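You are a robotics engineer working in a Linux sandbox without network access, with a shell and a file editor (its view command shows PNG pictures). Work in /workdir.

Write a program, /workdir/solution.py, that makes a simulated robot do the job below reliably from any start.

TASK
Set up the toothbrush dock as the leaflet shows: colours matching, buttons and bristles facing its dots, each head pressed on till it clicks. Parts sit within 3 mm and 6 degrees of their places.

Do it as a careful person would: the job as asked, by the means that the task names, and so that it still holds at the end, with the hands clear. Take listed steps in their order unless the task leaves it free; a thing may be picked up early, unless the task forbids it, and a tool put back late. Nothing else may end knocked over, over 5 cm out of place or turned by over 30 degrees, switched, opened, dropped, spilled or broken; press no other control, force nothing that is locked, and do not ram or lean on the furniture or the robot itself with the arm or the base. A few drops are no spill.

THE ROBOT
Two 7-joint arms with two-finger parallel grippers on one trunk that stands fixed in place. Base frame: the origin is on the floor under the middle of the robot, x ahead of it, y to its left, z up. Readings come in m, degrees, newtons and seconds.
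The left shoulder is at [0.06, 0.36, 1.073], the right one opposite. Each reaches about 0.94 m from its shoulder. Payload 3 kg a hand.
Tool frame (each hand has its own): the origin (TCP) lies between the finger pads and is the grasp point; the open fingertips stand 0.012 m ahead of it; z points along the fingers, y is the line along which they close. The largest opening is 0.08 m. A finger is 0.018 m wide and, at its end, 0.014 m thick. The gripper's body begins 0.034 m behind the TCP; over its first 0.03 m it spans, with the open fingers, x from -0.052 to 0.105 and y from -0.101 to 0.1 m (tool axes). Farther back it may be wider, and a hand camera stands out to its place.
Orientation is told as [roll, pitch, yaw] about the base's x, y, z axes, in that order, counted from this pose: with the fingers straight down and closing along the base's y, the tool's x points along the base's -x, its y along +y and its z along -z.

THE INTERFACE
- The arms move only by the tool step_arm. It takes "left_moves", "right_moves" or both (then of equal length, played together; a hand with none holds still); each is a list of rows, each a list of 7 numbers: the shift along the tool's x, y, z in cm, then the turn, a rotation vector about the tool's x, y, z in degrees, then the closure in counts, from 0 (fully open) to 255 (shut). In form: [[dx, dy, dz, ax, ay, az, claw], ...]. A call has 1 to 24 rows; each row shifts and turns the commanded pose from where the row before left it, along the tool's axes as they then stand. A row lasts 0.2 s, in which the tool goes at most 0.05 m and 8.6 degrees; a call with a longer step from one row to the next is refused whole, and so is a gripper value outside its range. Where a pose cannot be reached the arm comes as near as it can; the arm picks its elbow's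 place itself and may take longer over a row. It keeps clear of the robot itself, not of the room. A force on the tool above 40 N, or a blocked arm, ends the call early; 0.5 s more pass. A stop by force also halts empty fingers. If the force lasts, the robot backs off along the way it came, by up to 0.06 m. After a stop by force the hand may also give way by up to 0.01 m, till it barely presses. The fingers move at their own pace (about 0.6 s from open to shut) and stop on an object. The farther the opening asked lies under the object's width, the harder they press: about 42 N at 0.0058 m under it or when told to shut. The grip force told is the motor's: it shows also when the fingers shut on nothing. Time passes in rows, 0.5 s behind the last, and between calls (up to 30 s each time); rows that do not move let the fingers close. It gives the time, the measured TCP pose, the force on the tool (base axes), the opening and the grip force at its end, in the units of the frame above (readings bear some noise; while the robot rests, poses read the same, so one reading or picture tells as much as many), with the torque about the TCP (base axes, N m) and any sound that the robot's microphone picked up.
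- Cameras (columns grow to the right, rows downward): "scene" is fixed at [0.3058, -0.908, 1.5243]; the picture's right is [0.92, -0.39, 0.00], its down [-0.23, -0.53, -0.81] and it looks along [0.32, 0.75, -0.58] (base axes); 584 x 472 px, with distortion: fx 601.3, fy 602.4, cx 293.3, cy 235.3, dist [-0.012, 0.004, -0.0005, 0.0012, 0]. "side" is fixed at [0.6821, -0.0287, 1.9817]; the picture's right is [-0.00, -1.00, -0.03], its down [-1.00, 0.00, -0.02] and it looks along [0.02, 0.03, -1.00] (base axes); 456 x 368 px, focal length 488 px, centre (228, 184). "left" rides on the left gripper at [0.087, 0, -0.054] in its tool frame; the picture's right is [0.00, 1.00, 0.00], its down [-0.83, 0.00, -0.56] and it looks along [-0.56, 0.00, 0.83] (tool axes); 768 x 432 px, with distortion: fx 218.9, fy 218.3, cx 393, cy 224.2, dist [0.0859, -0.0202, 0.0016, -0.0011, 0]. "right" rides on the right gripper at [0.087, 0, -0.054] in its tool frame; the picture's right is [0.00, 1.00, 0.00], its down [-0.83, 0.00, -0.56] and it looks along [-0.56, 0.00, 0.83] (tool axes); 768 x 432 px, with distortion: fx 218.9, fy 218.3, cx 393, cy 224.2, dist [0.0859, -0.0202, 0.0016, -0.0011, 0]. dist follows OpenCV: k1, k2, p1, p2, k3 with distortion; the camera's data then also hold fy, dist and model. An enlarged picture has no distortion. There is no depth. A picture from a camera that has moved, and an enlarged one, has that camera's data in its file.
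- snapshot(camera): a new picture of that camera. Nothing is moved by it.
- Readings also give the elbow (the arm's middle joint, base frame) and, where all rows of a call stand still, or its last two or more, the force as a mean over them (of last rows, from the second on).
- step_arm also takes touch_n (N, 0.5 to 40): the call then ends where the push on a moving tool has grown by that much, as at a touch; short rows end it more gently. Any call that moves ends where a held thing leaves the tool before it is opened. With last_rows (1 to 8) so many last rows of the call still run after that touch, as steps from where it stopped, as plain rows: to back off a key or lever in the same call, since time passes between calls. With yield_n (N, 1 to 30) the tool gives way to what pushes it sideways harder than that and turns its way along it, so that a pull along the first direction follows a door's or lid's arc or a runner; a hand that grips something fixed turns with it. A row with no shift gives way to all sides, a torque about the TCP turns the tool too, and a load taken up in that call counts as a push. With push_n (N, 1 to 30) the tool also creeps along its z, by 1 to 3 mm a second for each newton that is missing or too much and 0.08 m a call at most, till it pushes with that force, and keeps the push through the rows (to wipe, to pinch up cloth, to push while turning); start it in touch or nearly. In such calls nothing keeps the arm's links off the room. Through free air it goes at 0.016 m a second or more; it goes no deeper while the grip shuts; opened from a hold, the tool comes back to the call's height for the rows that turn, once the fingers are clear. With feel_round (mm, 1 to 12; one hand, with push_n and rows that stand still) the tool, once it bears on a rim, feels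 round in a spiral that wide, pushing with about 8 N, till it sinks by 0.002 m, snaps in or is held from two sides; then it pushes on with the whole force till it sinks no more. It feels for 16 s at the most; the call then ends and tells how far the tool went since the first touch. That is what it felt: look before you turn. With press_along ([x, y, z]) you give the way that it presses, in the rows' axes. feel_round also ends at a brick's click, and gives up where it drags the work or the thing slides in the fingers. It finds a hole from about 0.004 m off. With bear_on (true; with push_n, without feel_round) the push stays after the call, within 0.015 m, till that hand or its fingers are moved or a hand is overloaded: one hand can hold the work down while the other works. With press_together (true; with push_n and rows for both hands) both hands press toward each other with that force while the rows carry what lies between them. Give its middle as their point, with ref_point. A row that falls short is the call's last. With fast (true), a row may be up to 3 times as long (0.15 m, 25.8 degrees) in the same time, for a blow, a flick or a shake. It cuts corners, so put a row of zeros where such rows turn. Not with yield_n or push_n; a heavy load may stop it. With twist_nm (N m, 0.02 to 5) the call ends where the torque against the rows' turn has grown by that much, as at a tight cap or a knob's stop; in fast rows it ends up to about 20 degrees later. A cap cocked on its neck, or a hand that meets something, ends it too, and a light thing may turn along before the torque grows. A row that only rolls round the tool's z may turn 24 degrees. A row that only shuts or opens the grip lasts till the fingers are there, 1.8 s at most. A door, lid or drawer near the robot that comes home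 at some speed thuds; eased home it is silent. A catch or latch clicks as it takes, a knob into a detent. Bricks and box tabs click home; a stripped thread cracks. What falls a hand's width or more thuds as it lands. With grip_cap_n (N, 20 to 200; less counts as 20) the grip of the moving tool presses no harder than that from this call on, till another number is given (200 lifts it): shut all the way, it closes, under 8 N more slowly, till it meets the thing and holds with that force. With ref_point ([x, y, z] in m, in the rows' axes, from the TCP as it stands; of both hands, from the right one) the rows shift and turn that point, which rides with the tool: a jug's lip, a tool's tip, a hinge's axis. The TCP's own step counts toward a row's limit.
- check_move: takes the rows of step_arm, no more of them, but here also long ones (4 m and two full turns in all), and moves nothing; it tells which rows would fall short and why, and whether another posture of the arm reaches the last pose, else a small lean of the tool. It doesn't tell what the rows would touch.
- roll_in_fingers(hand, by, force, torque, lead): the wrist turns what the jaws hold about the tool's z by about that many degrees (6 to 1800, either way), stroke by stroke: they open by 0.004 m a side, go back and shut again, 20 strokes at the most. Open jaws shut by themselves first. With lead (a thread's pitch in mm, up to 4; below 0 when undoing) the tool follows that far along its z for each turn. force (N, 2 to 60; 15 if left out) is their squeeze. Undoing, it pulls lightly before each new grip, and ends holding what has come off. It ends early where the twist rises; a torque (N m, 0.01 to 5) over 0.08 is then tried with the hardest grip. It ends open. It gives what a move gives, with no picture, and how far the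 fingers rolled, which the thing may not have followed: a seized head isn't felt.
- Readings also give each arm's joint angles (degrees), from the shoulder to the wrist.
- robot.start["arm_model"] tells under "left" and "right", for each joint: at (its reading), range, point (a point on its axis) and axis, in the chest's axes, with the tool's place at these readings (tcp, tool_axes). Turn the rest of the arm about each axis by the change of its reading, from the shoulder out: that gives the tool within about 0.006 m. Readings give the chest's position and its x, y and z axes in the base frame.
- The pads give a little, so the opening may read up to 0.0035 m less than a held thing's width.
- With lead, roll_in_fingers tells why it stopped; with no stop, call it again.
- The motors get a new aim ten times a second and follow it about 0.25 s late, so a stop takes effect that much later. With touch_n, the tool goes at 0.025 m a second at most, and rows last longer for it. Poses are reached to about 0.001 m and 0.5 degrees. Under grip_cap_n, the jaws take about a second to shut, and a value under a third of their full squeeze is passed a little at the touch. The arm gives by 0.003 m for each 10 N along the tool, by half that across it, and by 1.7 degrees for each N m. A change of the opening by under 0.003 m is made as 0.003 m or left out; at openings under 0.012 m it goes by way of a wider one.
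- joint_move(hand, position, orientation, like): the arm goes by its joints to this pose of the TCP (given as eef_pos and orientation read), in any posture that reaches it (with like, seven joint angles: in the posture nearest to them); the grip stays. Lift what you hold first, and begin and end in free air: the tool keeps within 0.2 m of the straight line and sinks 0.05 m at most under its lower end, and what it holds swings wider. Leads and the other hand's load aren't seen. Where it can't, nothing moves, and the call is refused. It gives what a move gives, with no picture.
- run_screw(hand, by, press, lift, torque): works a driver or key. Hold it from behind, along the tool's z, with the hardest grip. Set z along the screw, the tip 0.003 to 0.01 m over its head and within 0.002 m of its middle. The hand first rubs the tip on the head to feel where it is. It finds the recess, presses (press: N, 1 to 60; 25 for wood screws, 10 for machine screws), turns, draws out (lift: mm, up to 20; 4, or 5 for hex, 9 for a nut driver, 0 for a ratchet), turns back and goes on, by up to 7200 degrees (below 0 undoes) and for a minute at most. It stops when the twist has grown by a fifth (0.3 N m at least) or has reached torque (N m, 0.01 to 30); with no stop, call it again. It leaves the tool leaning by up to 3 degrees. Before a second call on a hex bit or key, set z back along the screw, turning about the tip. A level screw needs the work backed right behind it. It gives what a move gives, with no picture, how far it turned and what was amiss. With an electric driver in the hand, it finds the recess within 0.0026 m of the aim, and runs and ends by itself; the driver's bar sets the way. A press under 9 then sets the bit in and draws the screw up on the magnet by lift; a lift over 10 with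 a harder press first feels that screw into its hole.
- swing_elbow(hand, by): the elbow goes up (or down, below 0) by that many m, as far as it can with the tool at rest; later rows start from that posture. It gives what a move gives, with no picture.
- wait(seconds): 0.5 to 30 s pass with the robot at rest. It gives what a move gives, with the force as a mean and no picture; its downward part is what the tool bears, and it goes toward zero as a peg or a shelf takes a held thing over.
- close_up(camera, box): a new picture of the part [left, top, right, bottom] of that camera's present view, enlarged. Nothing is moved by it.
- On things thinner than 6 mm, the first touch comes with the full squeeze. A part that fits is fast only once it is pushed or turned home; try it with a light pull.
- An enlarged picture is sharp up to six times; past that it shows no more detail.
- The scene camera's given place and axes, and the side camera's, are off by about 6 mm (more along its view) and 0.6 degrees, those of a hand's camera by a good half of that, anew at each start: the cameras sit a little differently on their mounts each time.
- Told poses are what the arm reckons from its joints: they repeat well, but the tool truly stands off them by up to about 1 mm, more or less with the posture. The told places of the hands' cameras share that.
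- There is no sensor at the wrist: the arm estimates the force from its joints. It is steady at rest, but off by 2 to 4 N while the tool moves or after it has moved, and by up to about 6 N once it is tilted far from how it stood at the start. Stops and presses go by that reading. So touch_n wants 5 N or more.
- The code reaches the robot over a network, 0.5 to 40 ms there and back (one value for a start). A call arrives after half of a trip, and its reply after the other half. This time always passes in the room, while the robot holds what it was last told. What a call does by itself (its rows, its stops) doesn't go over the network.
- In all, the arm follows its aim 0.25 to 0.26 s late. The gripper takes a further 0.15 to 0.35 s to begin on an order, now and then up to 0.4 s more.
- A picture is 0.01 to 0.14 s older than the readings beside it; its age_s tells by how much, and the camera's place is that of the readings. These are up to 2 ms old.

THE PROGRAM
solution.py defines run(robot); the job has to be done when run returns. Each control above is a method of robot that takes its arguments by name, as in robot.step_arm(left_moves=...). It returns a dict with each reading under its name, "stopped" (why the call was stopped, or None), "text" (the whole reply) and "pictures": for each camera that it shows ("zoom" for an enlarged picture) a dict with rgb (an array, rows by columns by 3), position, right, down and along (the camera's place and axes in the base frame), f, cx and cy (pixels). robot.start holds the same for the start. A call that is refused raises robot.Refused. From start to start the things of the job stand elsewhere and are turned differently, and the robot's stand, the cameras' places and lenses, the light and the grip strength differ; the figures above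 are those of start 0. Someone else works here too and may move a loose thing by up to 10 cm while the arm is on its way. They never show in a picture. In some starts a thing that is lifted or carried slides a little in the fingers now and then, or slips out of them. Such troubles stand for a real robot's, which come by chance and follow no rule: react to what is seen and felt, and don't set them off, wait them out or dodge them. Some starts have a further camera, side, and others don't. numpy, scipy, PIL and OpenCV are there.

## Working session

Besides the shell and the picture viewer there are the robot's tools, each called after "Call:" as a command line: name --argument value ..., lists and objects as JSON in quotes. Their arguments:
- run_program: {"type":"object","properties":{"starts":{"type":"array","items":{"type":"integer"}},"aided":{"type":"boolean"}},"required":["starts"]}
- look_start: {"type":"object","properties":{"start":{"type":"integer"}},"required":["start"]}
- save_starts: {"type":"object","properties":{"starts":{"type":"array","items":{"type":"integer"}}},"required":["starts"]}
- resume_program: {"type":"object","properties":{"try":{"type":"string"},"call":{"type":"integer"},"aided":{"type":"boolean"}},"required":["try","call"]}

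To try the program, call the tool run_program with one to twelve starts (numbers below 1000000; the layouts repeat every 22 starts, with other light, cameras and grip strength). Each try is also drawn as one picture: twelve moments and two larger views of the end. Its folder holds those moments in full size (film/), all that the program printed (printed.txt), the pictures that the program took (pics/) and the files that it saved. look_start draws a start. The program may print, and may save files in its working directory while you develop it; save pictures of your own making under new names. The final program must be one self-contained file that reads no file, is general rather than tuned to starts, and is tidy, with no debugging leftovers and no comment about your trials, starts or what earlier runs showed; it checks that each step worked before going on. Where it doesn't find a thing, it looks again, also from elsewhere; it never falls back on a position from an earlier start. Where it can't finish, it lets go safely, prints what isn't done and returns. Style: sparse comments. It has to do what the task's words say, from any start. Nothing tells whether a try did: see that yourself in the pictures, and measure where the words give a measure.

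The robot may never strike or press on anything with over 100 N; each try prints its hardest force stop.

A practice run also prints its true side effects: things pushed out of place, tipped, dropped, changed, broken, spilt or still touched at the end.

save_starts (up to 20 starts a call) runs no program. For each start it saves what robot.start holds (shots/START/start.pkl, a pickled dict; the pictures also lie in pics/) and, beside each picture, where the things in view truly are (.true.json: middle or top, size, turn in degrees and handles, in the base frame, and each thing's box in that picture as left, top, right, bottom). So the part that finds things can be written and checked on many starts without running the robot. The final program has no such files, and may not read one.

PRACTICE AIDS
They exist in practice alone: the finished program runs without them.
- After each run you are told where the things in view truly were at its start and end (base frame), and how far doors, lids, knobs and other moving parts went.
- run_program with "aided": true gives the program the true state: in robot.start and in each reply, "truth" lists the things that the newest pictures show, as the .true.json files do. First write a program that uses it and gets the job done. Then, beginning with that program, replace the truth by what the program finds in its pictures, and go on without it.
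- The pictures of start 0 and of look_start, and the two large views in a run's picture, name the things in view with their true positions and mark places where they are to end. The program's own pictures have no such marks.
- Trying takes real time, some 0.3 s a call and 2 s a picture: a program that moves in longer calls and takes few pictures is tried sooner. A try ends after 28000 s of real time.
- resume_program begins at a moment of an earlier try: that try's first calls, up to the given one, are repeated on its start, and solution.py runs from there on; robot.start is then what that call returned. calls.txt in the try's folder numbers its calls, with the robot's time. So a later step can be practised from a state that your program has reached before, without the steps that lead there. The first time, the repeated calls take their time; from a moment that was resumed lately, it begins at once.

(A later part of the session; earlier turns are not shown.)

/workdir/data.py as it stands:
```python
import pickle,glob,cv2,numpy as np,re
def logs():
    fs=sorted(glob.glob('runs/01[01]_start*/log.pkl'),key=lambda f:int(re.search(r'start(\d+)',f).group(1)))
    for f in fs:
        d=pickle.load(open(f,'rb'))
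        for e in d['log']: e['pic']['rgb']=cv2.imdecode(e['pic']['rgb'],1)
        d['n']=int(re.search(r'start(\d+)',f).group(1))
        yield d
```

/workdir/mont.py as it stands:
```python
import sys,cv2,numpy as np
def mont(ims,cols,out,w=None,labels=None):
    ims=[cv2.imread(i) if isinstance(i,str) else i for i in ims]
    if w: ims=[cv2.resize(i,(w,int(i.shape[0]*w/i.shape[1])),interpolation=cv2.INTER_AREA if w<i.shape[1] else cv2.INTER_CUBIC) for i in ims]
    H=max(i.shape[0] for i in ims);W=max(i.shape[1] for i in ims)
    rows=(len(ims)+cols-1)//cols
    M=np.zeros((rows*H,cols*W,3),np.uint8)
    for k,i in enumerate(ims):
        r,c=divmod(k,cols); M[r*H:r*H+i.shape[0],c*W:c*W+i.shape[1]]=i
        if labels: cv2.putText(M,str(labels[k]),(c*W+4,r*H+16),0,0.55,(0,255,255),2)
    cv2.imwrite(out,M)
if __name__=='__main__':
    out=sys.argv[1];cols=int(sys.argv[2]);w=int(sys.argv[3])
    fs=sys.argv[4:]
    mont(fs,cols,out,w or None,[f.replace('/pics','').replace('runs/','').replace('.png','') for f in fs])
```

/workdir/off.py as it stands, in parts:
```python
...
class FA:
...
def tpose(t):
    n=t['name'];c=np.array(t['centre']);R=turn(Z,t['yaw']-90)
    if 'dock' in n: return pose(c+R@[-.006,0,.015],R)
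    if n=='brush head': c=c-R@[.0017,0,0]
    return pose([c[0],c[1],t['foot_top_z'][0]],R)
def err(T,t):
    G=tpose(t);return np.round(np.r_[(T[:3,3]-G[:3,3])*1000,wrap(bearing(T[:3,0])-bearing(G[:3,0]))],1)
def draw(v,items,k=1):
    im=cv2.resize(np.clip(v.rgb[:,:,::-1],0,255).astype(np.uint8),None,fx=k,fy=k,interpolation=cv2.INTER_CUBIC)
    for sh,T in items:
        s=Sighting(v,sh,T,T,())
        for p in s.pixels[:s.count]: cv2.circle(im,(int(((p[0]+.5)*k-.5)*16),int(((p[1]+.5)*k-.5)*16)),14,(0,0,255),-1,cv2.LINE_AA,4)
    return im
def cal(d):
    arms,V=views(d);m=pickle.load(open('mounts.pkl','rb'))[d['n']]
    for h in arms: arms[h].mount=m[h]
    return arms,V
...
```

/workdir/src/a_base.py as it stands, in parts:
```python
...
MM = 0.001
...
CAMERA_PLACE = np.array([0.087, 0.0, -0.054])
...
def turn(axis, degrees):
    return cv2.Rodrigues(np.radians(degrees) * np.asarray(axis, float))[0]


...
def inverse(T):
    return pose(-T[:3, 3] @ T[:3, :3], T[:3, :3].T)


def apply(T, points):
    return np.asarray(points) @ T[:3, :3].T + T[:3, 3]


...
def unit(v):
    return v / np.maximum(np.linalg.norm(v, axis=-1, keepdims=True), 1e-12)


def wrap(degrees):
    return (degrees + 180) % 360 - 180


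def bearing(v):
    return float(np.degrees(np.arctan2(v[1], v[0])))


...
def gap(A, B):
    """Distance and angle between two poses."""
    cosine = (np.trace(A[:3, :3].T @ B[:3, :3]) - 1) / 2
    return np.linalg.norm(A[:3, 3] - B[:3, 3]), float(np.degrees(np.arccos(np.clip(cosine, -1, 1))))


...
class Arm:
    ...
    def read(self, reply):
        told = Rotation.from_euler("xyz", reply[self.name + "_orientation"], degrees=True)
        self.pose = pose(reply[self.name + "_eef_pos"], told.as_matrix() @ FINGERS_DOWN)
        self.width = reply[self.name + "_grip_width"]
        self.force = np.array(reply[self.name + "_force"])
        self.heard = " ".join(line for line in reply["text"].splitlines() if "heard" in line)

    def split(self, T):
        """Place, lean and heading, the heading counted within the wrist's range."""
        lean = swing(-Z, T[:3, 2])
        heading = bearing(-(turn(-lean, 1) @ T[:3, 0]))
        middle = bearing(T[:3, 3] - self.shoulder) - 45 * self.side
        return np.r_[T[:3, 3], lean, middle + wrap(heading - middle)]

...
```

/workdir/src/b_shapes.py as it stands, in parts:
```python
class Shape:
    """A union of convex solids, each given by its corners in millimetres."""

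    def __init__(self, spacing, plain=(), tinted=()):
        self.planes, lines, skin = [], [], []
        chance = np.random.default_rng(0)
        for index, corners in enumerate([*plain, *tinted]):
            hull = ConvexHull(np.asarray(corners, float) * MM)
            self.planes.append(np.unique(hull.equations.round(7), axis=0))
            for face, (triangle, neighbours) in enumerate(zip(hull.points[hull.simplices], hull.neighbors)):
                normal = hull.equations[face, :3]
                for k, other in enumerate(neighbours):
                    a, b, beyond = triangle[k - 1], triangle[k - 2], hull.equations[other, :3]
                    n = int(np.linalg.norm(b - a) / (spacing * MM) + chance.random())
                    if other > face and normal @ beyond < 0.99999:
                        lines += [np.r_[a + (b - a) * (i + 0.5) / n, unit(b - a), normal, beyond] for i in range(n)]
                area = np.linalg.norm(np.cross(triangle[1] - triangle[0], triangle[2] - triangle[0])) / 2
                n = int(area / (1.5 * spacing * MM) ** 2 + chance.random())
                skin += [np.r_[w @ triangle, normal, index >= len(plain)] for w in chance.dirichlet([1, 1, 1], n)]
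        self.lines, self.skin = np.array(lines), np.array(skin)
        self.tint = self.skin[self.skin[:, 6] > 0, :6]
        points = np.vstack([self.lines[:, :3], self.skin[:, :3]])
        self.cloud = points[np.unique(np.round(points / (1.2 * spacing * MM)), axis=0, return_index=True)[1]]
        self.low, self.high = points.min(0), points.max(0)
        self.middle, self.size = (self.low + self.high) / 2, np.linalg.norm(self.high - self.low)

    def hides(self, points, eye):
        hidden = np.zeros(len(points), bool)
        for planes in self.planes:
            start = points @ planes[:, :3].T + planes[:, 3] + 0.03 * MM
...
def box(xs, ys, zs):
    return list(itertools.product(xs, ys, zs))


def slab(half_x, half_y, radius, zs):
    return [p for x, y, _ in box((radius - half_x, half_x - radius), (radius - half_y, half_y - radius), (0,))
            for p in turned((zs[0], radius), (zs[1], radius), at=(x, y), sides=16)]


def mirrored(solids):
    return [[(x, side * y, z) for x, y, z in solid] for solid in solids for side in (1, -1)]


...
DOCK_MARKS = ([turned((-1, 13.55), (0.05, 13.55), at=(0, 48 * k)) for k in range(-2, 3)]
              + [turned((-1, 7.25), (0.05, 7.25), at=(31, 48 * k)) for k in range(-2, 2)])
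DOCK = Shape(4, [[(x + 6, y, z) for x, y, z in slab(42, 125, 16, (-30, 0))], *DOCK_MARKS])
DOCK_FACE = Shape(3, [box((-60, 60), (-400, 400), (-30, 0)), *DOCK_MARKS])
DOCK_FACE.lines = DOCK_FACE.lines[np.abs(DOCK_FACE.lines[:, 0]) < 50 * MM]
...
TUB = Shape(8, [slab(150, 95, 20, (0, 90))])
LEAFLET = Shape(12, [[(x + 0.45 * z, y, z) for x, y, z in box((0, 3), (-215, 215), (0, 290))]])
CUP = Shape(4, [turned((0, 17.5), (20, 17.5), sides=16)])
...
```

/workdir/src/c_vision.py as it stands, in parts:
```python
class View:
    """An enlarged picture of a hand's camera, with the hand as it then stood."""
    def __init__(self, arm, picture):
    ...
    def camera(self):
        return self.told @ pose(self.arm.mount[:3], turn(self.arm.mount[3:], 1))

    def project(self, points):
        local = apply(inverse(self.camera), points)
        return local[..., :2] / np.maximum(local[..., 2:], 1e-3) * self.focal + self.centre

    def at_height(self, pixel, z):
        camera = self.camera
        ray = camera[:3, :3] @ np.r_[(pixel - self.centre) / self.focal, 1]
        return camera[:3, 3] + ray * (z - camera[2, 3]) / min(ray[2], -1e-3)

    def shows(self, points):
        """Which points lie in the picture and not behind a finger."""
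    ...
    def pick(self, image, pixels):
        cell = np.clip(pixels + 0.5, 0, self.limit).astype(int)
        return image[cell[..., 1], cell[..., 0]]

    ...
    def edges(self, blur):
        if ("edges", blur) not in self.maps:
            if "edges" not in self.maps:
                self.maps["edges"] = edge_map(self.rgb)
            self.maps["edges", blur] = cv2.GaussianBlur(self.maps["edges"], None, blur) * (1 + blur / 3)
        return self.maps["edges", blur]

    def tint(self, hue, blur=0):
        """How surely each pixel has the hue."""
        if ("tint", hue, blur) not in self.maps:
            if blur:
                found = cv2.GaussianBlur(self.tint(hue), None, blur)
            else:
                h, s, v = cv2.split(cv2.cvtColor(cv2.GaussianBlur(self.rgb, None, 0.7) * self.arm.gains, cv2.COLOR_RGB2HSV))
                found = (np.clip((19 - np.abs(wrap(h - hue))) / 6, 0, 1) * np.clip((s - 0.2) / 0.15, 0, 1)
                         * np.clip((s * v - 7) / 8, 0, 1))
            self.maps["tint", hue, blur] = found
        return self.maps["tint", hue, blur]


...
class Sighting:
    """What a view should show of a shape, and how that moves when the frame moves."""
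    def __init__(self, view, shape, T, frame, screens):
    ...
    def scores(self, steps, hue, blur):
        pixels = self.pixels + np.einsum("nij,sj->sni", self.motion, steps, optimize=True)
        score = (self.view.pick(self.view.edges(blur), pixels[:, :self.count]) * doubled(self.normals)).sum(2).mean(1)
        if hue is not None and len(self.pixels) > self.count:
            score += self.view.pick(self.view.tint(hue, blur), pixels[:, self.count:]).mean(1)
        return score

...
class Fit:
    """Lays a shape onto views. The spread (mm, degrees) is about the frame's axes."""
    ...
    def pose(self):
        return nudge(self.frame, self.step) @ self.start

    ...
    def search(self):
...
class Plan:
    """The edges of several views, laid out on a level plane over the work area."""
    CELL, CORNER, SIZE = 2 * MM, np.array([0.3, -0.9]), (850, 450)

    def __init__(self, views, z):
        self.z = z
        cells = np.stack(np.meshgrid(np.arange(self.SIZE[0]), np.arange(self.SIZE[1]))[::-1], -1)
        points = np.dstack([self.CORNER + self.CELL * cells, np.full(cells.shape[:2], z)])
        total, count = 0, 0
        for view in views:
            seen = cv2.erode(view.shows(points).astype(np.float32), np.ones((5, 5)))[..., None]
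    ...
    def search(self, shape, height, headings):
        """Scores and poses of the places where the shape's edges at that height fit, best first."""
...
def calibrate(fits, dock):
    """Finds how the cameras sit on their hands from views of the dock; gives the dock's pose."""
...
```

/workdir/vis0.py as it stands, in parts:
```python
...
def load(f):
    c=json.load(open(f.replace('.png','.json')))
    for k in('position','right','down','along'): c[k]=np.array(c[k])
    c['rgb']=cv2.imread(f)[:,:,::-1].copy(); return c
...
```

View /workdir/pics/m.png

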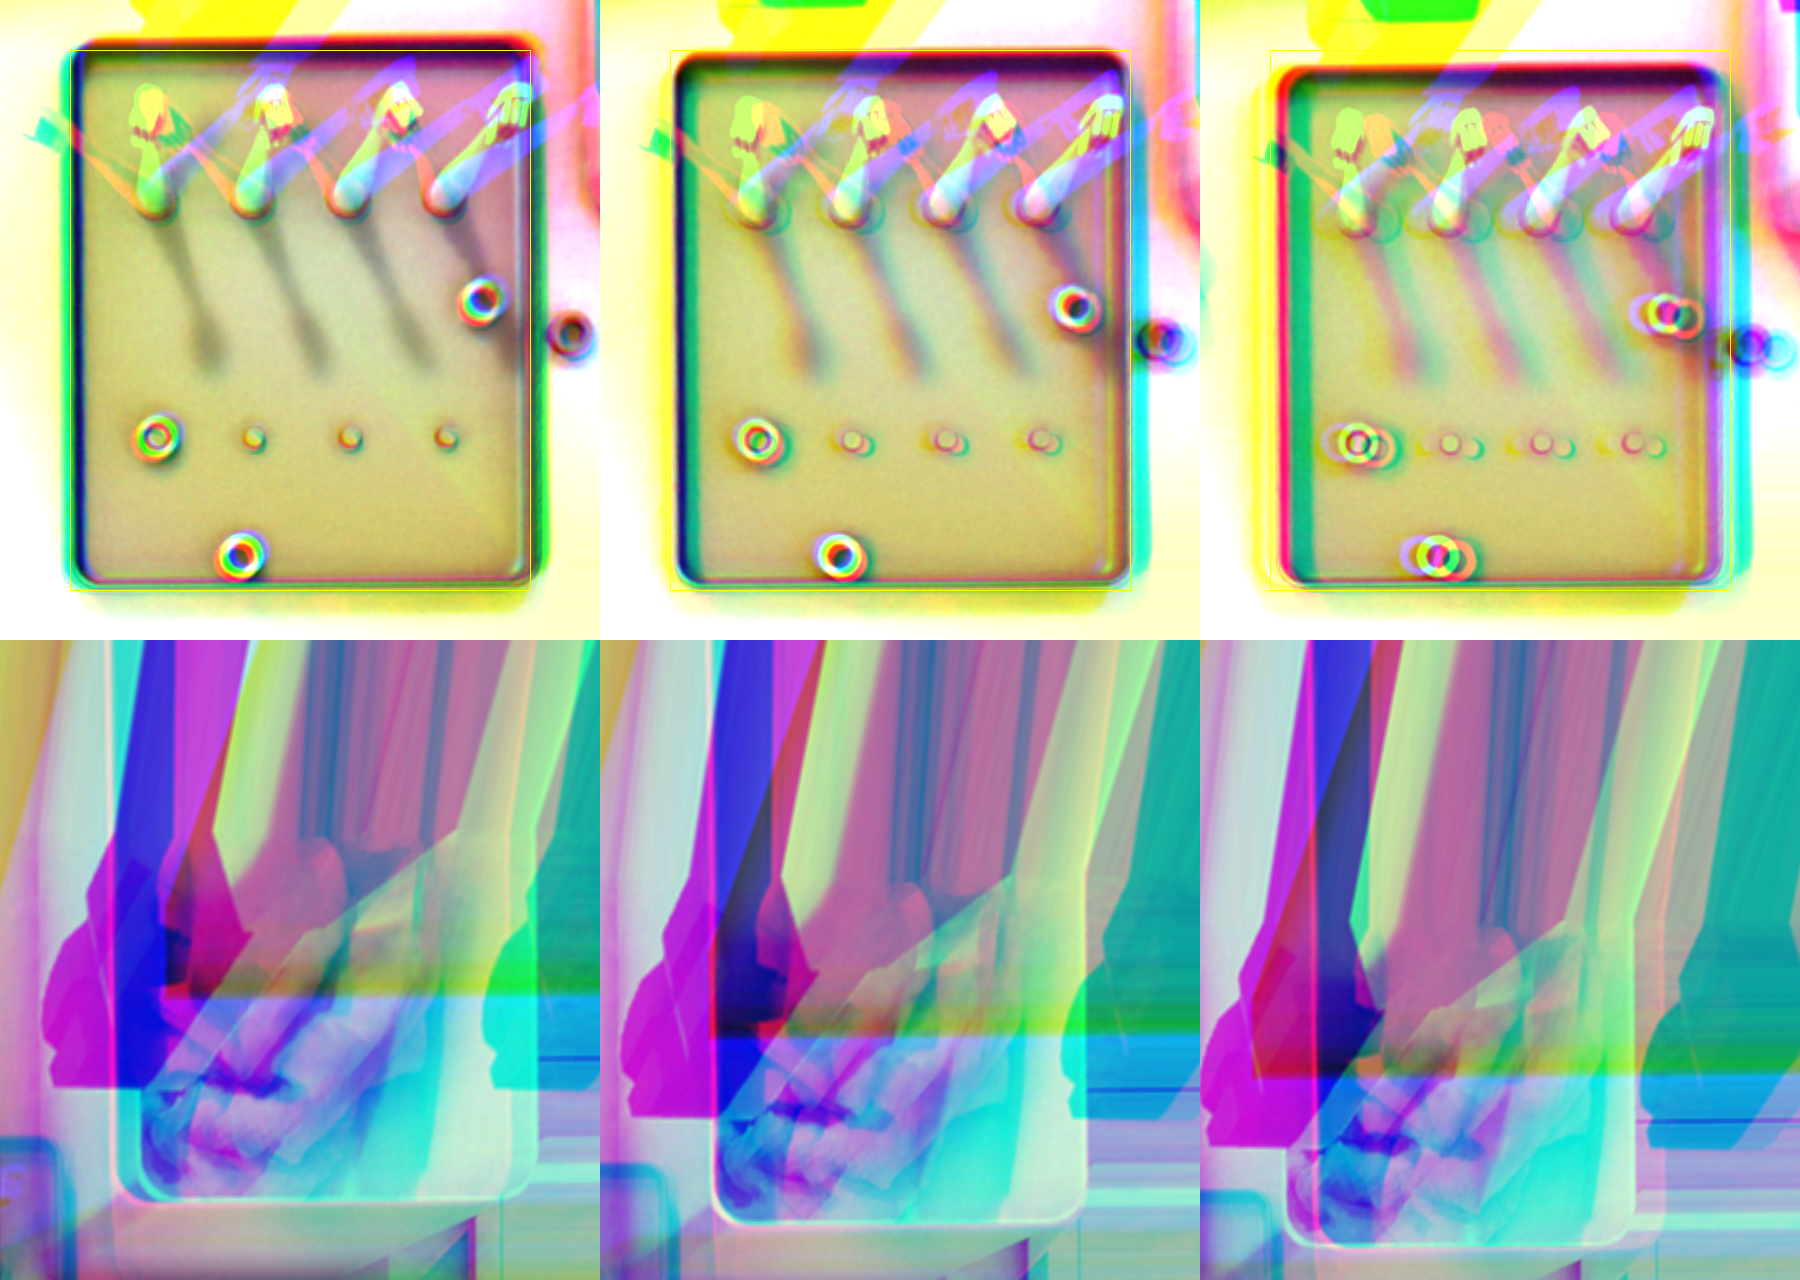

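```bash
cd /workdir && python3 - <<'E'
import re
s=open('src/b_shapes.py').read()
s=s.replace('''    def __init__(self, spacing, plain=(), tinted=()):''','''    def __init__(self, spacing, plain=(), tinted=(), edges_within=None):''')
s=s.replace('''        self.middle, self.size = (self.low + self.high) / 2, np.linalg.norm(self.high - self.low)
''','''        self.middle, self.size = (self.low + self.high) / 2, np.linalg.norm(self.high - self.low)
        if edges_within:
            low, high = np.array(edges_within).T * MM
            self.lines = self.lines[((self.lines[:, :3] > low) & (self.lines[:, :3] < high)).all(1)]
''')
a=s.index('DOCK_FACE = ');b=s.index('LEAFLET =')
s=s[:a]+'''DOCK_FACE = Shape(3, [slab(60, 140, 5, (-2, 0)), *DOCK_MARKS], edges_within=[(-50, 50), (-120, 120), (-1, 1)])
TRAY_RIM = Shape(4, [slab(135, 115, 12, (14, 16))])
TRAY_WALLS = Shape(3, mirrored([box((-130, 130), (111, 115), (0, 18))])
                   + [box((x - 2, x + 2), (-110, 110), (0, 18)) for x in (-133, 133)])
TUB = Shape(6, [slab(150, 94, 20, (0, 90))], edges_within=[(-160, -80), (-100, 100), (80, 100)])
'''+s[b:]
open('src/b_shapes.py','w').write(s)
s=open('src/c_vision.py').read()
s=s.replace("np.array([0.3, -0.9]), (850, 450)","np.array([0.4, -0.85]), (750, 350)")
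open('src/c_vision.py','w').write(s)
E
cat > t1.py <<'E'
from off import *
ims=[]
for d in logs():
    arms,V=cal(d);S=[v for v in V if v.tag=='survey'];t=time.time()
    K=d['known'];o=f"{d['n']}";items=[]
    p=Plan(S,0.74);prof=np.percentile(cv2.dilate(-p.edges[:,200:650,0],np.ones((5,1))),35,axis=1)
    xs=p.CORNER[0]+p.CELL*np.arange(len(prof));o+=f" edge {np.round(xs[prof>.4],3)[[0,-1]]} {prof.max():.2f}"
    p=Plan(S,0.756);g=p.search(TRAY_RIM,.016,np.arange(-45,45,1.5));tr=[]
    for s,T in itertools.islice(g,60):
        if all(gap(T,U)[0]>0.2 for U in tr):
            tr.append(T);k=K.get('handle tray' if T[1,3]>0 else 'brush head tray')
            f=Fit(TRAY_RIM,T,S,[2,2,.1,.01,.01,1]);items.append((TRAY_RIM,f.pose))
            o+=f" tray {s:.2f} {err(T@pose(axes=turn(Z,180)),k)[[0,1,3]] if k else None} {err(f.pose@pose(axes=turn(Z,180)),k)[[0,1,3]] if k else None}"
            if len(tr)==2: break
    p=Plan(S,0.83);g=p.search(TUB,.09,np.arange(-20,20,2))
    c=[(s,T) for s,T in itertools.islice(g,60) if all(abs(T[1,3]-U[1,3])>0.19 for U in tr) and T[0,3]>.8]
    for s,T in c[:2]: o+=f" tub {s:.2f} {np.round(T[:2,3],3)} {bearing(T[:3,0]):.0f}"
    items.append((TUB,c[0][1]))
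    print(o,round(time.time()-t,1));ims.append(draw(S[5],items)[60:,150:700])
    # colours
    for h,a in arms.items():
        G=np.array([[x,y,.74] for x in np.arange(.62,.85,.01) for y in np.arange(-.5,.5,.01)])
        px=np.vstack([v.pick(v.rgb,v.project(G[v.shows(G)])) for v in S if v.arm is a]);l=px.sum(1);m=px[(l>np.percentile(l,50))&(l<np.percentile(l,80))].mean(0)
        a.gains=np.float32(m.mean()/m)
    D=tpose(K['toothbrush dock']);hs=[]
    for v in S[2:4]:
        hsv=cv2.cvtColor(v.rgb*v.arm.gains,cv2.COLOR_RGB2HSV)
        hs.append(v.pick(hsv,v.project(apply(D,[[.031,.048*k,0] for k in range(-2,2)])))[:,:2])
    print('    gains',*[np.round(a.gains,2) for a in arms.values()],'dots',np.round(np.array(hs)[...,0]).astype(int).tolist(),np.round(hs[0][:,1].astype(float),2).tolist())
mont(ims,4,'pics/m.png',460)
E
python3 t1.py
```

```text
0 edge [0.552 0.568] 0.92 tray 0.88 [-1.  2.  0.] [-1.7 -0.3  0.1] tray 0.81 [-2.  -1.   1.5] [-1.3  1.   0.6] tub 0.86 [ 0.966 -0.53 ] 0 tub 0.53 [ 1.02  -0.012] -2 2.6
    gains [0.94 1.   1.07] [0.96 1.   1.04] dots [[223, 325, 116, 23], [219, 331, 112, 30]] [0.44, 0.21, 0.36, 0.66]
1 edge [0.504 0.518] 0.91 tray 0.89 [0. 0. 0.] [-0.4  0.4 -0.2] tray 0.80 [-1.  -1.   0.5] [-0.5  0.8 -0.3] tub 0.83 [ 0.914 -0.63 ] 0 tub 0.63 [ 0.814 -0.6  ] 0 2.6
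    gains [0.96 0.98 1.07] [0.97 0.99 1.05] dots [[220, 329, 112, 22], [220, 338, 111, 22]] [0.67, 0.28, 0.52, 0.78]
2 edge [0.552 0.568] 0.91 tray 0.88 [-3.  0.  0.] [-1.6 -1.8  0. ] tray 0.78 [ 0. -2. -1.] [-0.2 -1.3 -1. ] tub 0.90 [ 0.966 -0.532] 0 tub 0.58 [ 0.992 -0.718] 0 2.5
    gains [0.99 1.01 1.  ] [0.99 1.   1.02] dots [[221, 333, 116, 20], [219, 331, 116, 19]] [0.65, 0.29, 0.43, 0.75]
3 edge [0.504 0.518] 0.91 tray 0.90 [-1.   1.  -0.5] [-0.8 -1.5 -0.1] tray 0.83 [ 1. -1. -0.] [-0.1  0.4 -0. ] tub 0.82 [ 0.916 -0.536] -2 tub 0.61 [ 0.98  -0.716] 0 2.5
    gains [0.96 0.99 1.06] [0.95 0.99 1.07] dots [[220, 332, 117, 22], [221, 325, 118, 29]] [0.62, 0.31, 0.47, 0.79]
4 edge [0.552 0.568] 0.91 tray 0.89 [ 1. -2.  1.] [-0.4 -1.9  0.5] tray 0.80 [-3.   0.   0.5] [-0.3  0.7  0.6] tub 0.87 [ 0.966 -0.586] -2 tub 0.55 [ 0.852 -0.714] 0 2.5
    gains [1.   0.99 1.02] [0.97 1.   1.04] dots [[219, 333, 117, 28], [218, 331, 116, 30]] [0.56, 0.3, 0.42, 0.71]
5 edge [0.552 0.568] 0.93 tray 0.88 [-1.  3.  0.] [-1.   2.1 -0. ] tray 0.79 [-1.  2. -0.] [-0.7  2.2  0.2] tub 0.82 [ 0.966 -0.48 ] 0 tub 0.54 [ 0.924 -0.474] 4 2.5
    gains [0.98 1.   1.03] [0.98 0.99 1.03] dots [[221, 328, 113, 33], [33, 323, 113, 34]] [0.28, 0.15, 0.27, 0.54]
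8 edge [0.504 0.518] 0.92 tray 0.87 [-1.  0.  0.] [ 0.  -1.   0.1] tray 0.79 [-1.   2.   0.5] [-0.5  2.3  0.5] tub 0.78 [ 0.918 -0.582] 0 tub 0.61 [ 0.816 -0.562] 0 2.5
    gains [0.99 1.   1.01] [1.06 1.   0.95] dots [[222, 336, 117, 30], [223, 338, 115, 31]] [0.63, 0.3, 0.37, 0.61]
9 edge [0.502 0.518] 0.90 tray 0.90 [-1.  1.  0.] [-1.   0.8 -0.3] tray 0.81 [-2.  1.  0.] [-1.   1.2 -0.1] tub 0.74 [ 0.916 -0.634] -2 tub 0.58 [ 0.814 -0.598] 0 2.5
    gains [0.99 0.99 1.02] [1.02 0.99 0.99] dots [[221, 340, 115, 19], [222, 340, 114, 19]] [0.73, 0.46, 0.52, 0.78]
13 edge [0.552 0.568] 0.90 tray 0.84 [-3.  2.  0.] [-2.3  1.  -0.4] tray 0.82 [-3.   0.  -0.5] [-1.2  1.  -0.3] tub 0.56 [ 0.96  -0.636] -4 tub 0.55 [ 0.846 -0.728] 0 2.5
    gains [0.93 1.   1.08] [0.96 0.99 1.06] dots [[224, 342, 114, 21], [221, 341, 115, 24]] [0.56, 0.44, 0.47, 0.8]
15 edge [0.552 0.568] 0.93 tray 0.87 [-1.  0.  0.] [ 0.  -0.3  0.1] tray 0.81 [-3.  -1.  -0.5] [-1.7 -0.7 -0.3] tub 0.89 [ 0.968 -0.534] 0 tub 0.70 [ 0.998 -0.722] 0 2.4
    gains [0.97 0.98 1.05] [0.97 0.98 1.05] dots [[225, 334, 117, 29], [221, 331, 115, 29]] [0.53, 0.3, 0.36, 0.63]
17 edge [0.552 0.568] 0.89 tray 0.86 [-1.   0.  -0.5] [-0.6 -1.   0.3] tray 0.84 [-1. -2.  0.] [-1.1 -0.6  0.4] tub 0.59 [ 0.91 -0.64] 0 tub 0.55 [1.002 0.574] 0 2.3
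    gains [1.04 0.97 0.99] [0.95 0.98 1.08] dots [[221, 343, 115, 20], [222, 344, 113, 27]] [0.73, 0.46, 0.53, 0.8]
19 edge [0.55  0.566] 0.90 tray 0.88 [-4.   0.  -0.5] [-1.9 -0.9  0.3] tray 0.82 [-1.  -1.  -0.5] [-1.5 -0.3 -0. ] tub 0.88 [ 0.966 -0.532] 0 tub 0.52 [ 0.966 -0.554] 0 2.5
    gains [0.96 0.98 1.07] [0.97 0.99 1.05] dots [[222, 330, 117, 19], [219, 331, 115, 30]] [0.67, 0.29, 0.4, 0.64]
```

View /workdir/pics/m.png

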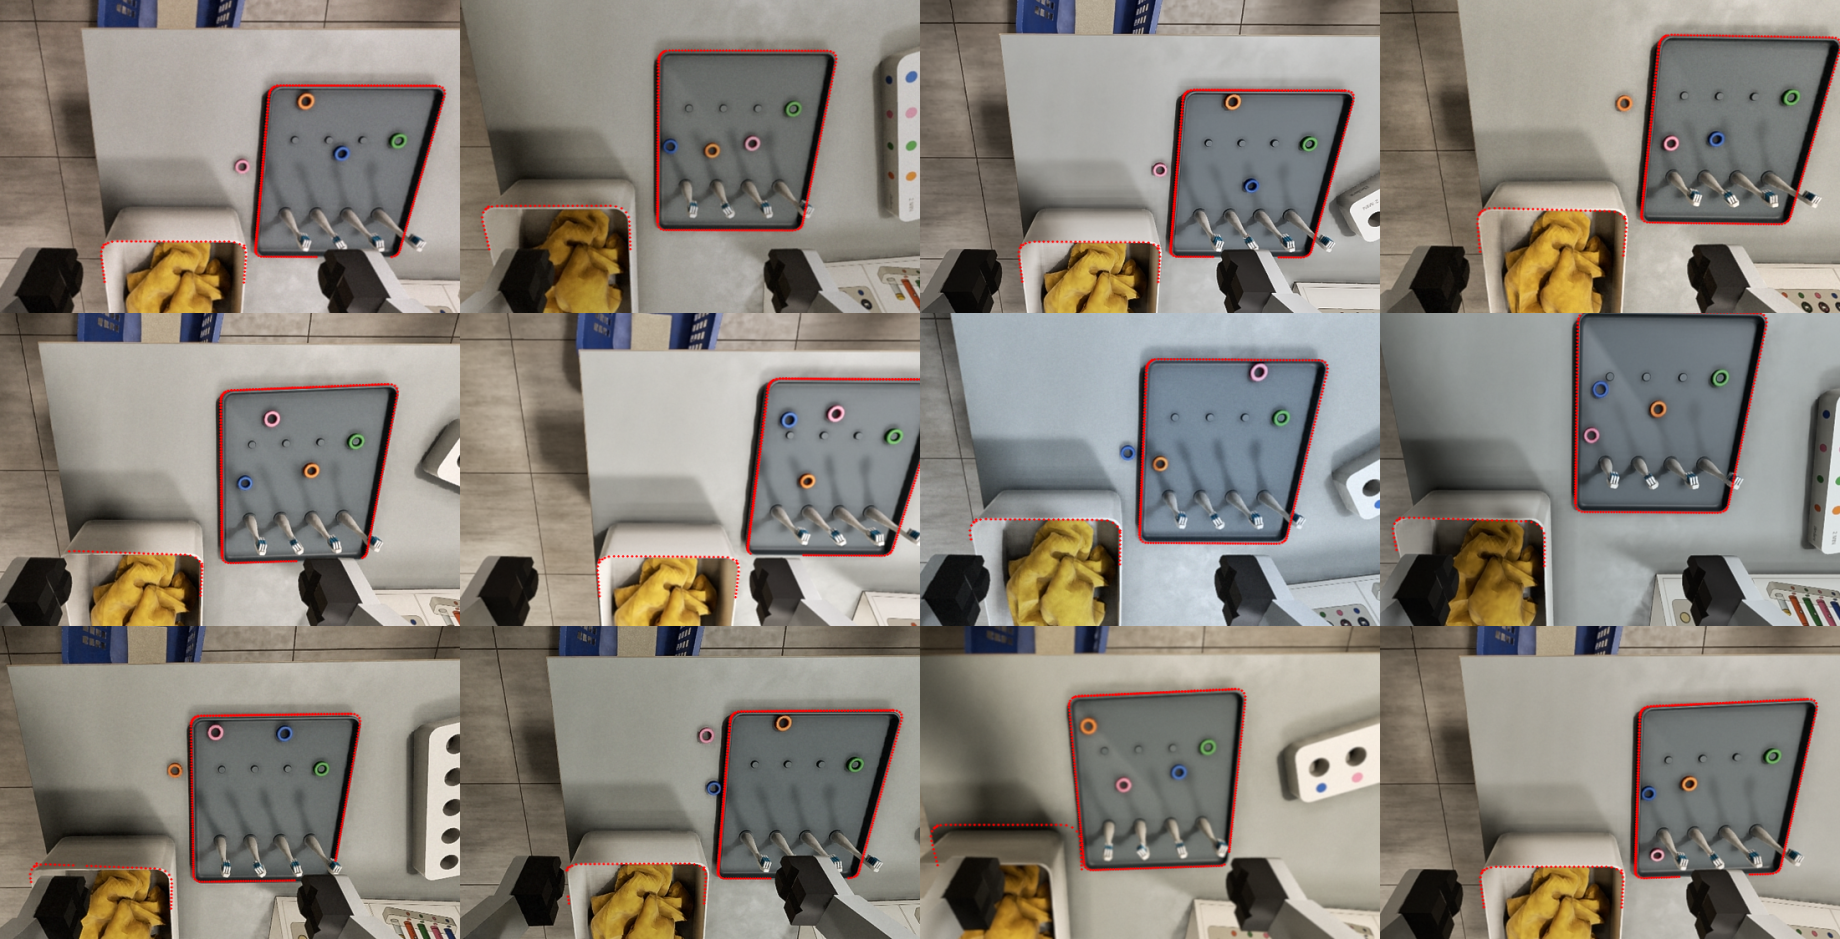

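```bash
cd /workdir && python3 - <<'E'
s=open('src/c_vision.py').read()
a=s.index('                h, s, v = cv2.split');b=s.index('            self.maps["tint", hue, blur] = found')
s=s[:a]+'''                balanced = cv2.GaussianBlur(self.rgb, None, 0.7) * self.arm.gains
                h, s, v = cv2.split(cv2.cvtColor(balanced, cv2.COLOR_RGB2HSV))
                least = float(np.interp(hue, [50, 110, 190, 230, 320], [0.36, 0.2, 0.36, 0.33, 0.12]))
                found = (np.clip((19 - np.abs(wrap(h - hue))) / 6, 0, 1) * np.clip(2.5 * s / least - 2, 0, 1)
                         * np.clip((s * v - 7) / 8, 0, 1))
'''+s[b:]
open('src/c_vision.py','w').write(s)
E
cat > src/d_scene.py <<'E'


HUES = {"blue": 221, "pink": 335, "green": 113, "orange": 22}
OWN_HUES = {"head": 194, "timer": 45}
STANDING = {"handle": (0.2, 0.2, 0.01), "ring": (0.3, 0.3, 0.01), "head": (0.6, 0.6, 12), "timer": (0.2, 0.2, 0.01)}


class Part:
    def __init__(self, kind, colour=None):
        self.kind, self.colour, self.shape = kind, colour, SHAPES[kind]
        self.hue = OWN_HUES.get(kind) or HUES[colour]
        self.pose = self.hole = None
        self.front_known = kind != "handle"

    def __str__(self):
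        return f"{self.colour} {self.kind}" if self.kind in ("handle", "ring") else self.kind

    @property
    def middle(self):
        return apply(self.pose, self.shape.middle)

    @property
    def upright(self):
        return self.pose[2, 2] > 0.96


def face_button(part, T, views):
    """The pose spun so that x points at the button, or None if no view shows it."""
    spins = np.radians(np.arange(0, 360, 2))
    spots = np.array([(0, 0), (3, 0), (-3, 0), (0, 3), (0, -3), (0, 9), (0, -9), (8.5, 3), (-8.5, 3)])
    around = spins[:, None] + spots[:, 0] / 13.4
    points = apply(T, np.dstack([13.4 * np.cos(around), 13.4 * np.sin(around), 78 + spots[:, 1] + 0 * around]) * MM)
    outward = unit(points[:, 0] - apply(T, 78 * MM * Z))
    total, count = np.zeros(len(spins)), np.full(len(spins), 0.05)
    for view in views:
        eye = view.camera[:3, 3]
        toward = unit(eye - points[:, 0] - np.outer((eye - points[:, 0]) @ T[:3, 2], T[:3, 2]))
        weight = np.clip((toward * outward).sum(1) - 0.3, 0, 1) * view.shows(points[:, 0])
        tint = view.pick(view.tint(part.hue), view.project(points))
        total += weight * (np.sort(tint[:, 5:])[:, 1:].mean(1) - tint[:, :5].mean(1))
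        count += weight
    contrast = gaussian_filter1d(total / count, 3, mode="wrap")
    return T @ pose(axes=turn(Z, 2 * contrast.argmax())) if contrast.max() > 0.4 else None


class Scene:
    """What is known of the table and of the things on it."""

    def __init__(self):
        self.table, self.front = 0.74, 0.0
        self.dock, self.colours = None, []
        self.trays, self.fixtures, self.parts = [], [], []

    def floor(self, place):
        if self.dock is not None and (np.abs(apply(inverse(self.dock), place) - DOCK.middle) < DOCK.high - DOCK.middle)[:2].all():
            return self.dock[2, 3]
        on_tray = any((np.abs(apply(inverse(T), place)[:2]) < TRAY_HALF).all() for T in self.trays)
        return self.table + TRAY_FLOOR * on_tray

    def things(self, without=()):
        """Shapes and poses of all that may be in the way."""
        found = [(TRAY_WALLS, T) for T in self.trays] + self.fixtures
        found += [(p.shape, p.pose) for p in self.parts if p.pose is not None and p not in without]
        return found + ([] if self.dock is None or "dock" in without else [(DOCK, self.dock)])

    def screens(self, part, T):
        return [(shape, S) for shape, S in self.things([part])
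                if shape not in (TRAY_WALLS, PEG, LEAFLET) and gap(S, T)[0] < 0.3]

    def fit(self, part, T, views, shift=3.0, rise=1.0):
        """Fits a part that rests about there; a handle's button is sought all round."""
        if T[2, 2] > 0.96:
            frame, spread = T, (shift, shift, rise, *STANDING[part.kind])
        else:
            level = np.cross(Z, T[:3, 2])
            frame = pose(apply(T, part.shape.middle), np.c_[unit(level), np.cross(T[:3, 2], unit(level)), T[:3, 2]])
            spread = (shift, 2, shift, 4, 1.5 * shift, 15 if part.kind == "head" else 0.01)
        screens = self.screens(part, T)
        fit = Fit(part.shape, T, views, spread, part.hue, frame, screens)
        fit.front_known = part.kind != "handle"
        if part.kind == "handle" and fit.quality > 0.3:
            spun = face_button(part, fit.pose, views)
            if spun is not None:
                fit = Fit(part.shape, spun, views, (0.5, 0.5, 0.5, 0.2, 0.2, 3), part.hue, None, screens)
            fit.front_known = spun is not None
        return fit

    def guesses(self, part, view, lying):
        """Resting poses that would put the part's colour where the view has a blob of it."""
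        shape, eye = part.shape, view.camera[:3, 3]
        mask = cv2.morphologyEx(np.uint8(view.tint(part.hue) > 0.5), cv2.MORPH_CLOSE, np.ones((3, 3)))
        _, _, stats, centres = cv2.connectedComponentsWithStats(mask)
        spins = range(0, 360, 30) if part.kind == "head" else [180]
        rests = [turn(Z, spin) for spin in spins]
        if lying:
            rests = [turn(Z, way) @ turn(Y, 90) @ turn(Z, spin) for way in range(0, 360, 15)
                     for spin in ((90, 180, 270) if part.kind == "head" else [0])]
        coloured = shape.tint[shape.tint[:, 2] > 0.07, :3] if part.kind == "timer" else shape.tint[:, :3]
        centre, (least, most) = coloured.mean(0), BLOB_AREAS[part.kind]
        for area, pixel in zip(stats[1:, 4], centres[1:]):
            group = []
            for R in rests:
                above = R[2] @ centre - (shape.cloud @ R[2]).min()
                place = view.at_height(pixel, self.table + above)
                place = view.at_height(pixel, self.floor(place) + above)
                size = area * ((place - eye) @ view.camera[:3, 2] / view.focal / MM) ** 2
                if not (least < size < most and self.front < place[0] < 0.95):
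                    break
                group.append(pose(place - R @ centre, R))
            if group:
                yield group

    def promise(self, part, T, views):
        sightings = [Sighting(view, part.shape, T, T, ()) for view in views]
        return sum(s.scores(np.zeros((1, 6)), part.hue, 4 if s.scale > 2 else 2)[0] for s in sightings if s.count >= 12)

    def spot(self, part, views, lying=False):
        """Fits of all things like the part that the views show, best first."""
        fits = []
        for view in views:
            for group in self.guesses(part, view, lying):
                middle = apply(group[0], part.shape.middle)
                if any(f.quality > 0.7 and np.linalg.norm(apply(f.pose, part.shape.middle) - middle) < 0.02 for f in fits):
                    continue
                showing = [v for v in views if v is view or v.shows(middle[None])[0]]
                showing = sorted(showing, key=lambda v: np.linalg.norm(v.camera[:3, 3] - middle) / v.focal)[:3]
                if len(group) > 1:
                    group = sorted(group, key=lambda T: -self.promise(part, T, showing))[:3]
                fits += [self.fit(part, T, showing, 2 + 40 * part.shape.size, 1.5) for T in group]
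        kept = []
        for fit in sorted(fits, key=lambda f: -f.quality):
            middle = apply(fit.pose, part.shape.middle)
            if fit.quality > 0.2 and all(np.linalg.norm(apply(k.pose, part.shape.middle) - middle) > 0.02 for k in kept):
                kept.append(fit)
        return kept
BLOB_AREAS = {"handle": (500, 5000), "ring": (70, 700), "head": (15, 250), "timer": (250, 1200)}
E
cat >> off.py <<'E'
def mkscene(d,arms,V):
    sc=Scene();K=d['known'];S=[v for v in V if v.tag=='survey']
    sc.dock=tpose(K['toothbrush dock']);sc.front=.51
    sc.trays=[tpose(K[n]) for n in('handle tray','brush head tray') if n in K]
    for h,a in arms.items():
        G=np.array([[x,y,.74] for x in np.arange(.62,.85,.01) for y in np.arange(-.5,.5,.01)])
        px=np.vstack([v.pick(v.rgb,v.project(G[v.shows(G)])) for v in S if v.arm is a]);l=px.sum(1);m=px[(l>np.percentile(l,50))&(l<np.percentile(l,80))].mean(0)
        a.gains=np.float32(m.mean()/m)
    return sc,S
def truths(K,p):
    n={'handle':f'{p.colour} toothbrush handle','ring':f'{p.colour} marker ring','head':'brush head','timer':'sand timer'}[p.kind]
    return [t for t in K.values() if t['name']==n]
E
cat > t3.py <<'E'
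from off import *
import collections
st=collections.defaultdict(list)
for d in logs():
    if len(sys.argv)>1 and str(d['n']) not in sys.argv: continue
    arms,V=cal(d);sc,S=mkscene(d,arms,V);K=d['known'];t=time.time();o=str(d['n'])
    for p in [Part(k,c) for k in('handle','ring') for c in HUES]+[Part('timer'),Part('head')]:
        fits=sc.spot(p,S);tr=truths(K,p);used=set()
        for f in fits:
            g=min(tr,key=lambda t:gap(tpose(t),f.pose)[0]);e=err(f.pose,g)
            if np.abs(e[:3]).max()<8:
                used.add(id(g));st[p.kind].append([*e,f.support,f.colour,f.front_known])
                if f.quality<.55 or np.abs(e[:3]).max()>3 or (p.kind in('head','handle') and abs(e[3])>8): o+=f' | weak {p} {e} {f.support:.2f} {f.colour:.2f}'
            elif f.quality>.3: o+=f' | FALSE {p} {np.round(f.pose[:3,3],2)} {f.support:.2f} {f.colour:.2f}'
        if len(used)<len(tr): o+=f' | MISS {p}'
    print(o,round(time.time()-t,1))
for k,v in st.items(): v=np.array(v);print(k,'mean',np.round(v.mean(0),2),'sd',np.round(v.std(0),2),'min',np.round(v.min(0)[4:],2))
E
python3 t3.py
```

```text
0 | FALSE orange ring [0.71 0.41 0.75] 0.46 0.72 | weak head [ 0.1  1.7 -1.3 10.4] 0.72 0.65 | weak head [-0.1  1.6 -0.7  3.7] 0.70 0.63 | weak head [ -0.8   1.6  -1.2 -25.6] 0.60 0.65 | weak head [-0.2  1.  -0.8 21.7] 0.66 0.58 9.4
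1 | FALSE orange ring [0.7  0.87 0.74] 0.53 0.60 | weak head [ 0.8  0.8 -0.7  4.9] 0.78 0.55 | weak head [ 0.4  1.  -0.9  4.1] 0.74 0.56 | weak head [ 0.6  1.5 -0.4  3.1] 0.75 0.51 | weak head [-0.2  0.5 -0.3 -0.7] 0.71 0.54 10.6
2 | weak head [-0.2 -0.8 -1.2 -8.4] 0.76 0.75 | weak head [-0.5 -0.2 -0.3 -9.1] 0.75 0.71 | weak head [-1.  -0.4 -0.9 18.7] 0.73 0.67 8.5
3 | FALSE orange ring [0.63 0.38 0.75] 0.34 0.85 | weak timer [ -0.    0.1  -0.4 -15. ] 0.61 0.58 11.1
4 | FALSE orange handle [ 0.92 -0.5   0.74] 0.44 0.77 | weak timer [  0.4   0.4   0.5 -10. ] 0.69 0.58 | weak head [ 0.6 -0.8 -0.2 21.2] 0.72 0.64 9.4
5 | weak timer [-0.7  0.5  1.   6. ] 0.75 0.58 | weak head [-0.7  1.  -0.7  2.5] 0.71 0.61 | weak head [ 0.1  1.4 -0.9  1.7] 0.72 0.55 10.7
8 | FALSE orange handle [ 0.86 -0.5   0.74] 0.44 0.64 | weak head [ 2.2  1.6 -1.7  0.5] 0.63 0.61 | weak head [ 3.1  0.8 -2.1  5. ] 0.65 0.51 | weak head [ 1.6  3.7 -1.2 19.6] 0.56 0.57 | weak head [ 3.   0.7 -2.   6.1] 0.66 0.46 14.6
9 | FALSE pink ring [0.63 0.15 0.75] 0.42 0.86 | FALSE orange ring [0.7  0.86 0.74] 0.43 0.57 | weak head [-0.9  0.5 -1.   6.4] 0.71 0.60 | weak head [ 0.1  0.6 -1.9  2. ] 0.75 0.45 8.0
13 | weak orange ring [-2.2  3.7  0.5 68. ] 0.73 0.93 | weak timer [ -0.8   0.    0.1 -17. ] 0.65 0.40 | weak head [ -1.4   0.2  -1.8 -13.2] 0.64 0.66 | weak head [-1.8  0.9  0.3  5.4] 0.70 0.58 | weak head [-2.3  0.7 -0.4 -1.6] 0.65 0.54 | weak head [-3.3  1.7 -0.2  3.7] 0.66 0.50 10.7
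15 | FALSE orange ring [ 0.9  -0.56  0.74] 0.43 0.67 | weak head [-0.2 -1.1 -0.5 13.8] 0.76 0.55 7.1
17 | FALSE orange handle [0.77 0.82 0.74] 0.42 0.93 | FALSE orange handle [0.68 0.78 0.74] 0.43 0.61 | FALSE blue ring [0.8  0.2  0.75] 0.41 0.74 | weak timer [ 0.1  0.1  1.3 -3. ] 0.70 0.59 | weak head [ 0.7  0.7 -0.3  4.5] 0.75 0.48 | weak head [ 0.7 -0.2  0.5  5.8] 0.68 0.49 | weak head [ 1.5  0.3 -0.8  5.9] 0.67 0.41 | weak head [ 0.7  0.8 -0.3  2.9] 0.69 0.37 8.9
19 | FALSE orange ring [0.68 0.39 0.75] 0.35 0.87 | weak timer [ 0.2  0.3 -1.3 -5. ] 0.70 0.62 | FALSE timer [ 0.89 -0.56  0.74] 0.35 0.78 | weak head [-1.7  0.4 -1.5 -9.8] 0.68 0.62 | weak head [-1.8 -0.5 -0.4 11.2] 0.72 0.54 9.6
handle mean [-0.21  0.06  0.11 -0.68  0.77  0.86  1.  ] sd [0.56 0.56 0.44 2.83 0.05 0.03 0.  ] min [0.67 0.77 1.  ]
ring mean [ 0.16  0.25 -0.04 15.96  0.91  0.95  1.  ] sd [1.000e+00 1.040e+00 5.400e-01 8.752e+01 1.000e-01 7.000e-02 0.000e+00] min [0.6  0.73 1.  ]
timer mean [-0.2   0.34  0.33  0.42  0.69  0.61  1.  ] sd [ 0.41  0.35  0.75 11.51  0.04  0.07  0.  ] min [0.61 0.4  1.  ]
head mean [ 0.02  0.46 -0.75  2.39  0.71  0.6   1.  ] sd [1.28 0.91 0.67 8.37 0.05 0.09 0.  ] min [0.56 0.37 1.  ]
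```

```bash
cd /workdir && cat >> off.py <<'E'
import json
CAMROT=np.array([[0,1,0],[-.8276,0,-.5613],[-.5613,0,.8276]]).T
def fview(f,arm,width=0.08):
    c=json.load(open(f.replace('.png','.json')));c['rgb']=cv2.imread(f)[:,:,::-1]
    arm.pose=np.eye(4);arm.width=width;v=View(arm,c);v.hand=v.told@inverse(pose(CAMERA_PLACE,CAMROT));return v
def run8():
    L,R=FA('left'),FA('right');P='runs/008_start7/pics/%03d_zoom.png'
    C=[fview(P%i,R) for i in(17,19,23,26,28)]+[fview(P%i,L) for i in(32,35,39,41,43)]
    T=tpose(dict(name='dock',centre=[0.676,0.007,0.755],yaw=-27))
    for it in range(2): T=calibrate([Fit(DOCK_FACE,T,[v],[5,5,4,.5,.5,1.5] if it==0 else [1,1,1,.3,.3,.5]) for v in C],T)
    for a in(L,R): a.gains=np.float32([.94,1,1.07])
    return L,R,P
E
cat > t4.py <<'E'
from off import *
L,R,P=run8();sc=Scene();ims=[]
def show(v,part,T,sp,crop=None,k=1):
    f=Fit(part.shape,T,[v],sp,part.hue)
    print(part,np.round(f.step*[1e3,1e3,1e3,1,1,1],2),round(f.support,2),round(f.colour,2))
    im=draw(v,[(part.shape,f.pose)],k)
    if crop: im=im[crop[1]*k:crop[3]*k,crop[0]*k:crop[2]*k]
    ims.append(im);return f
h=Part('head');v=fview(P%217,R,.026)
for y,yaw,crop in((-.2684,-110,(290,80,490,400)),(-.3165,-75,(85,120,285,435))):
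    show(v,h,tpose(dict(name='brush head',centre=[.773,y,.792],yaw=yaw,foot_top_z=[.749])),[1,1,.2,.3,.3,3],crop,2)
v=fview('runs/009_start7/pics/252_zoom.png',R,.026)
show(v,h,pose([.5935,-.108,.874]),[1,1,.2,.5,.5,3],(290,80,490,400),2)
show(v,Part('handle','pink'),pose([.594,-.0595,.748]),[1,1,.2,.2,.2,3],(170,0,370,220),2)
mont(ims,4,'pics/m.png');ims=[]
show(fview(P%61,L,.036),Part('handle','blue'),pose([.744,.298,.746],turn(Z,-157)),[1,1,.2,.2,.2,3])
show(fview(P%182,R,.032),Part('ring','green'),pose([.655,-.268,.746]),[1,1,.2,.2,.2,.1])
show(fview(P%311,L,.04),Part('timer'),pose([.828,.24,.746]),[1,1,.2,.2,.2,.1])
show(fview(P%77,L,.022),Part('handle','blue'),pose([.594,-.108,.7855]),[1,1,2,.5,.5,3])
mont(ims,2,'pics/m2.png')
E
python3 t4.py
```

```text
head [-0.01 -1.59  0.01  0.11 -0.04 -1.25] 0.69 0.7
head [-0.75 -0.45  0.04 -0.01 -0.02  1.82] 0.68 0.8
head [-0.15 -0.49  0.    0.25 -0.06  1.15] 0.66 0.86
pink handle [-0.02  0.19 -0.01  0.05 -0.04 -0.37] 0.74 0.94
blue handle [0. 0. 0. 0. 0. 0.] 0.0 0.0
green ring [-0.43  0.79 -0.02 -0.   -0.   -0.  ] 0.82 0.65
timer [-0.05  0.77 -0.02 -0.04 -0.03 -0.  ] 0.7 0.69
blue handle [-0.34 -0.41  1.4   0.1  -0.26 -0.32] 0.82 0.93
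```

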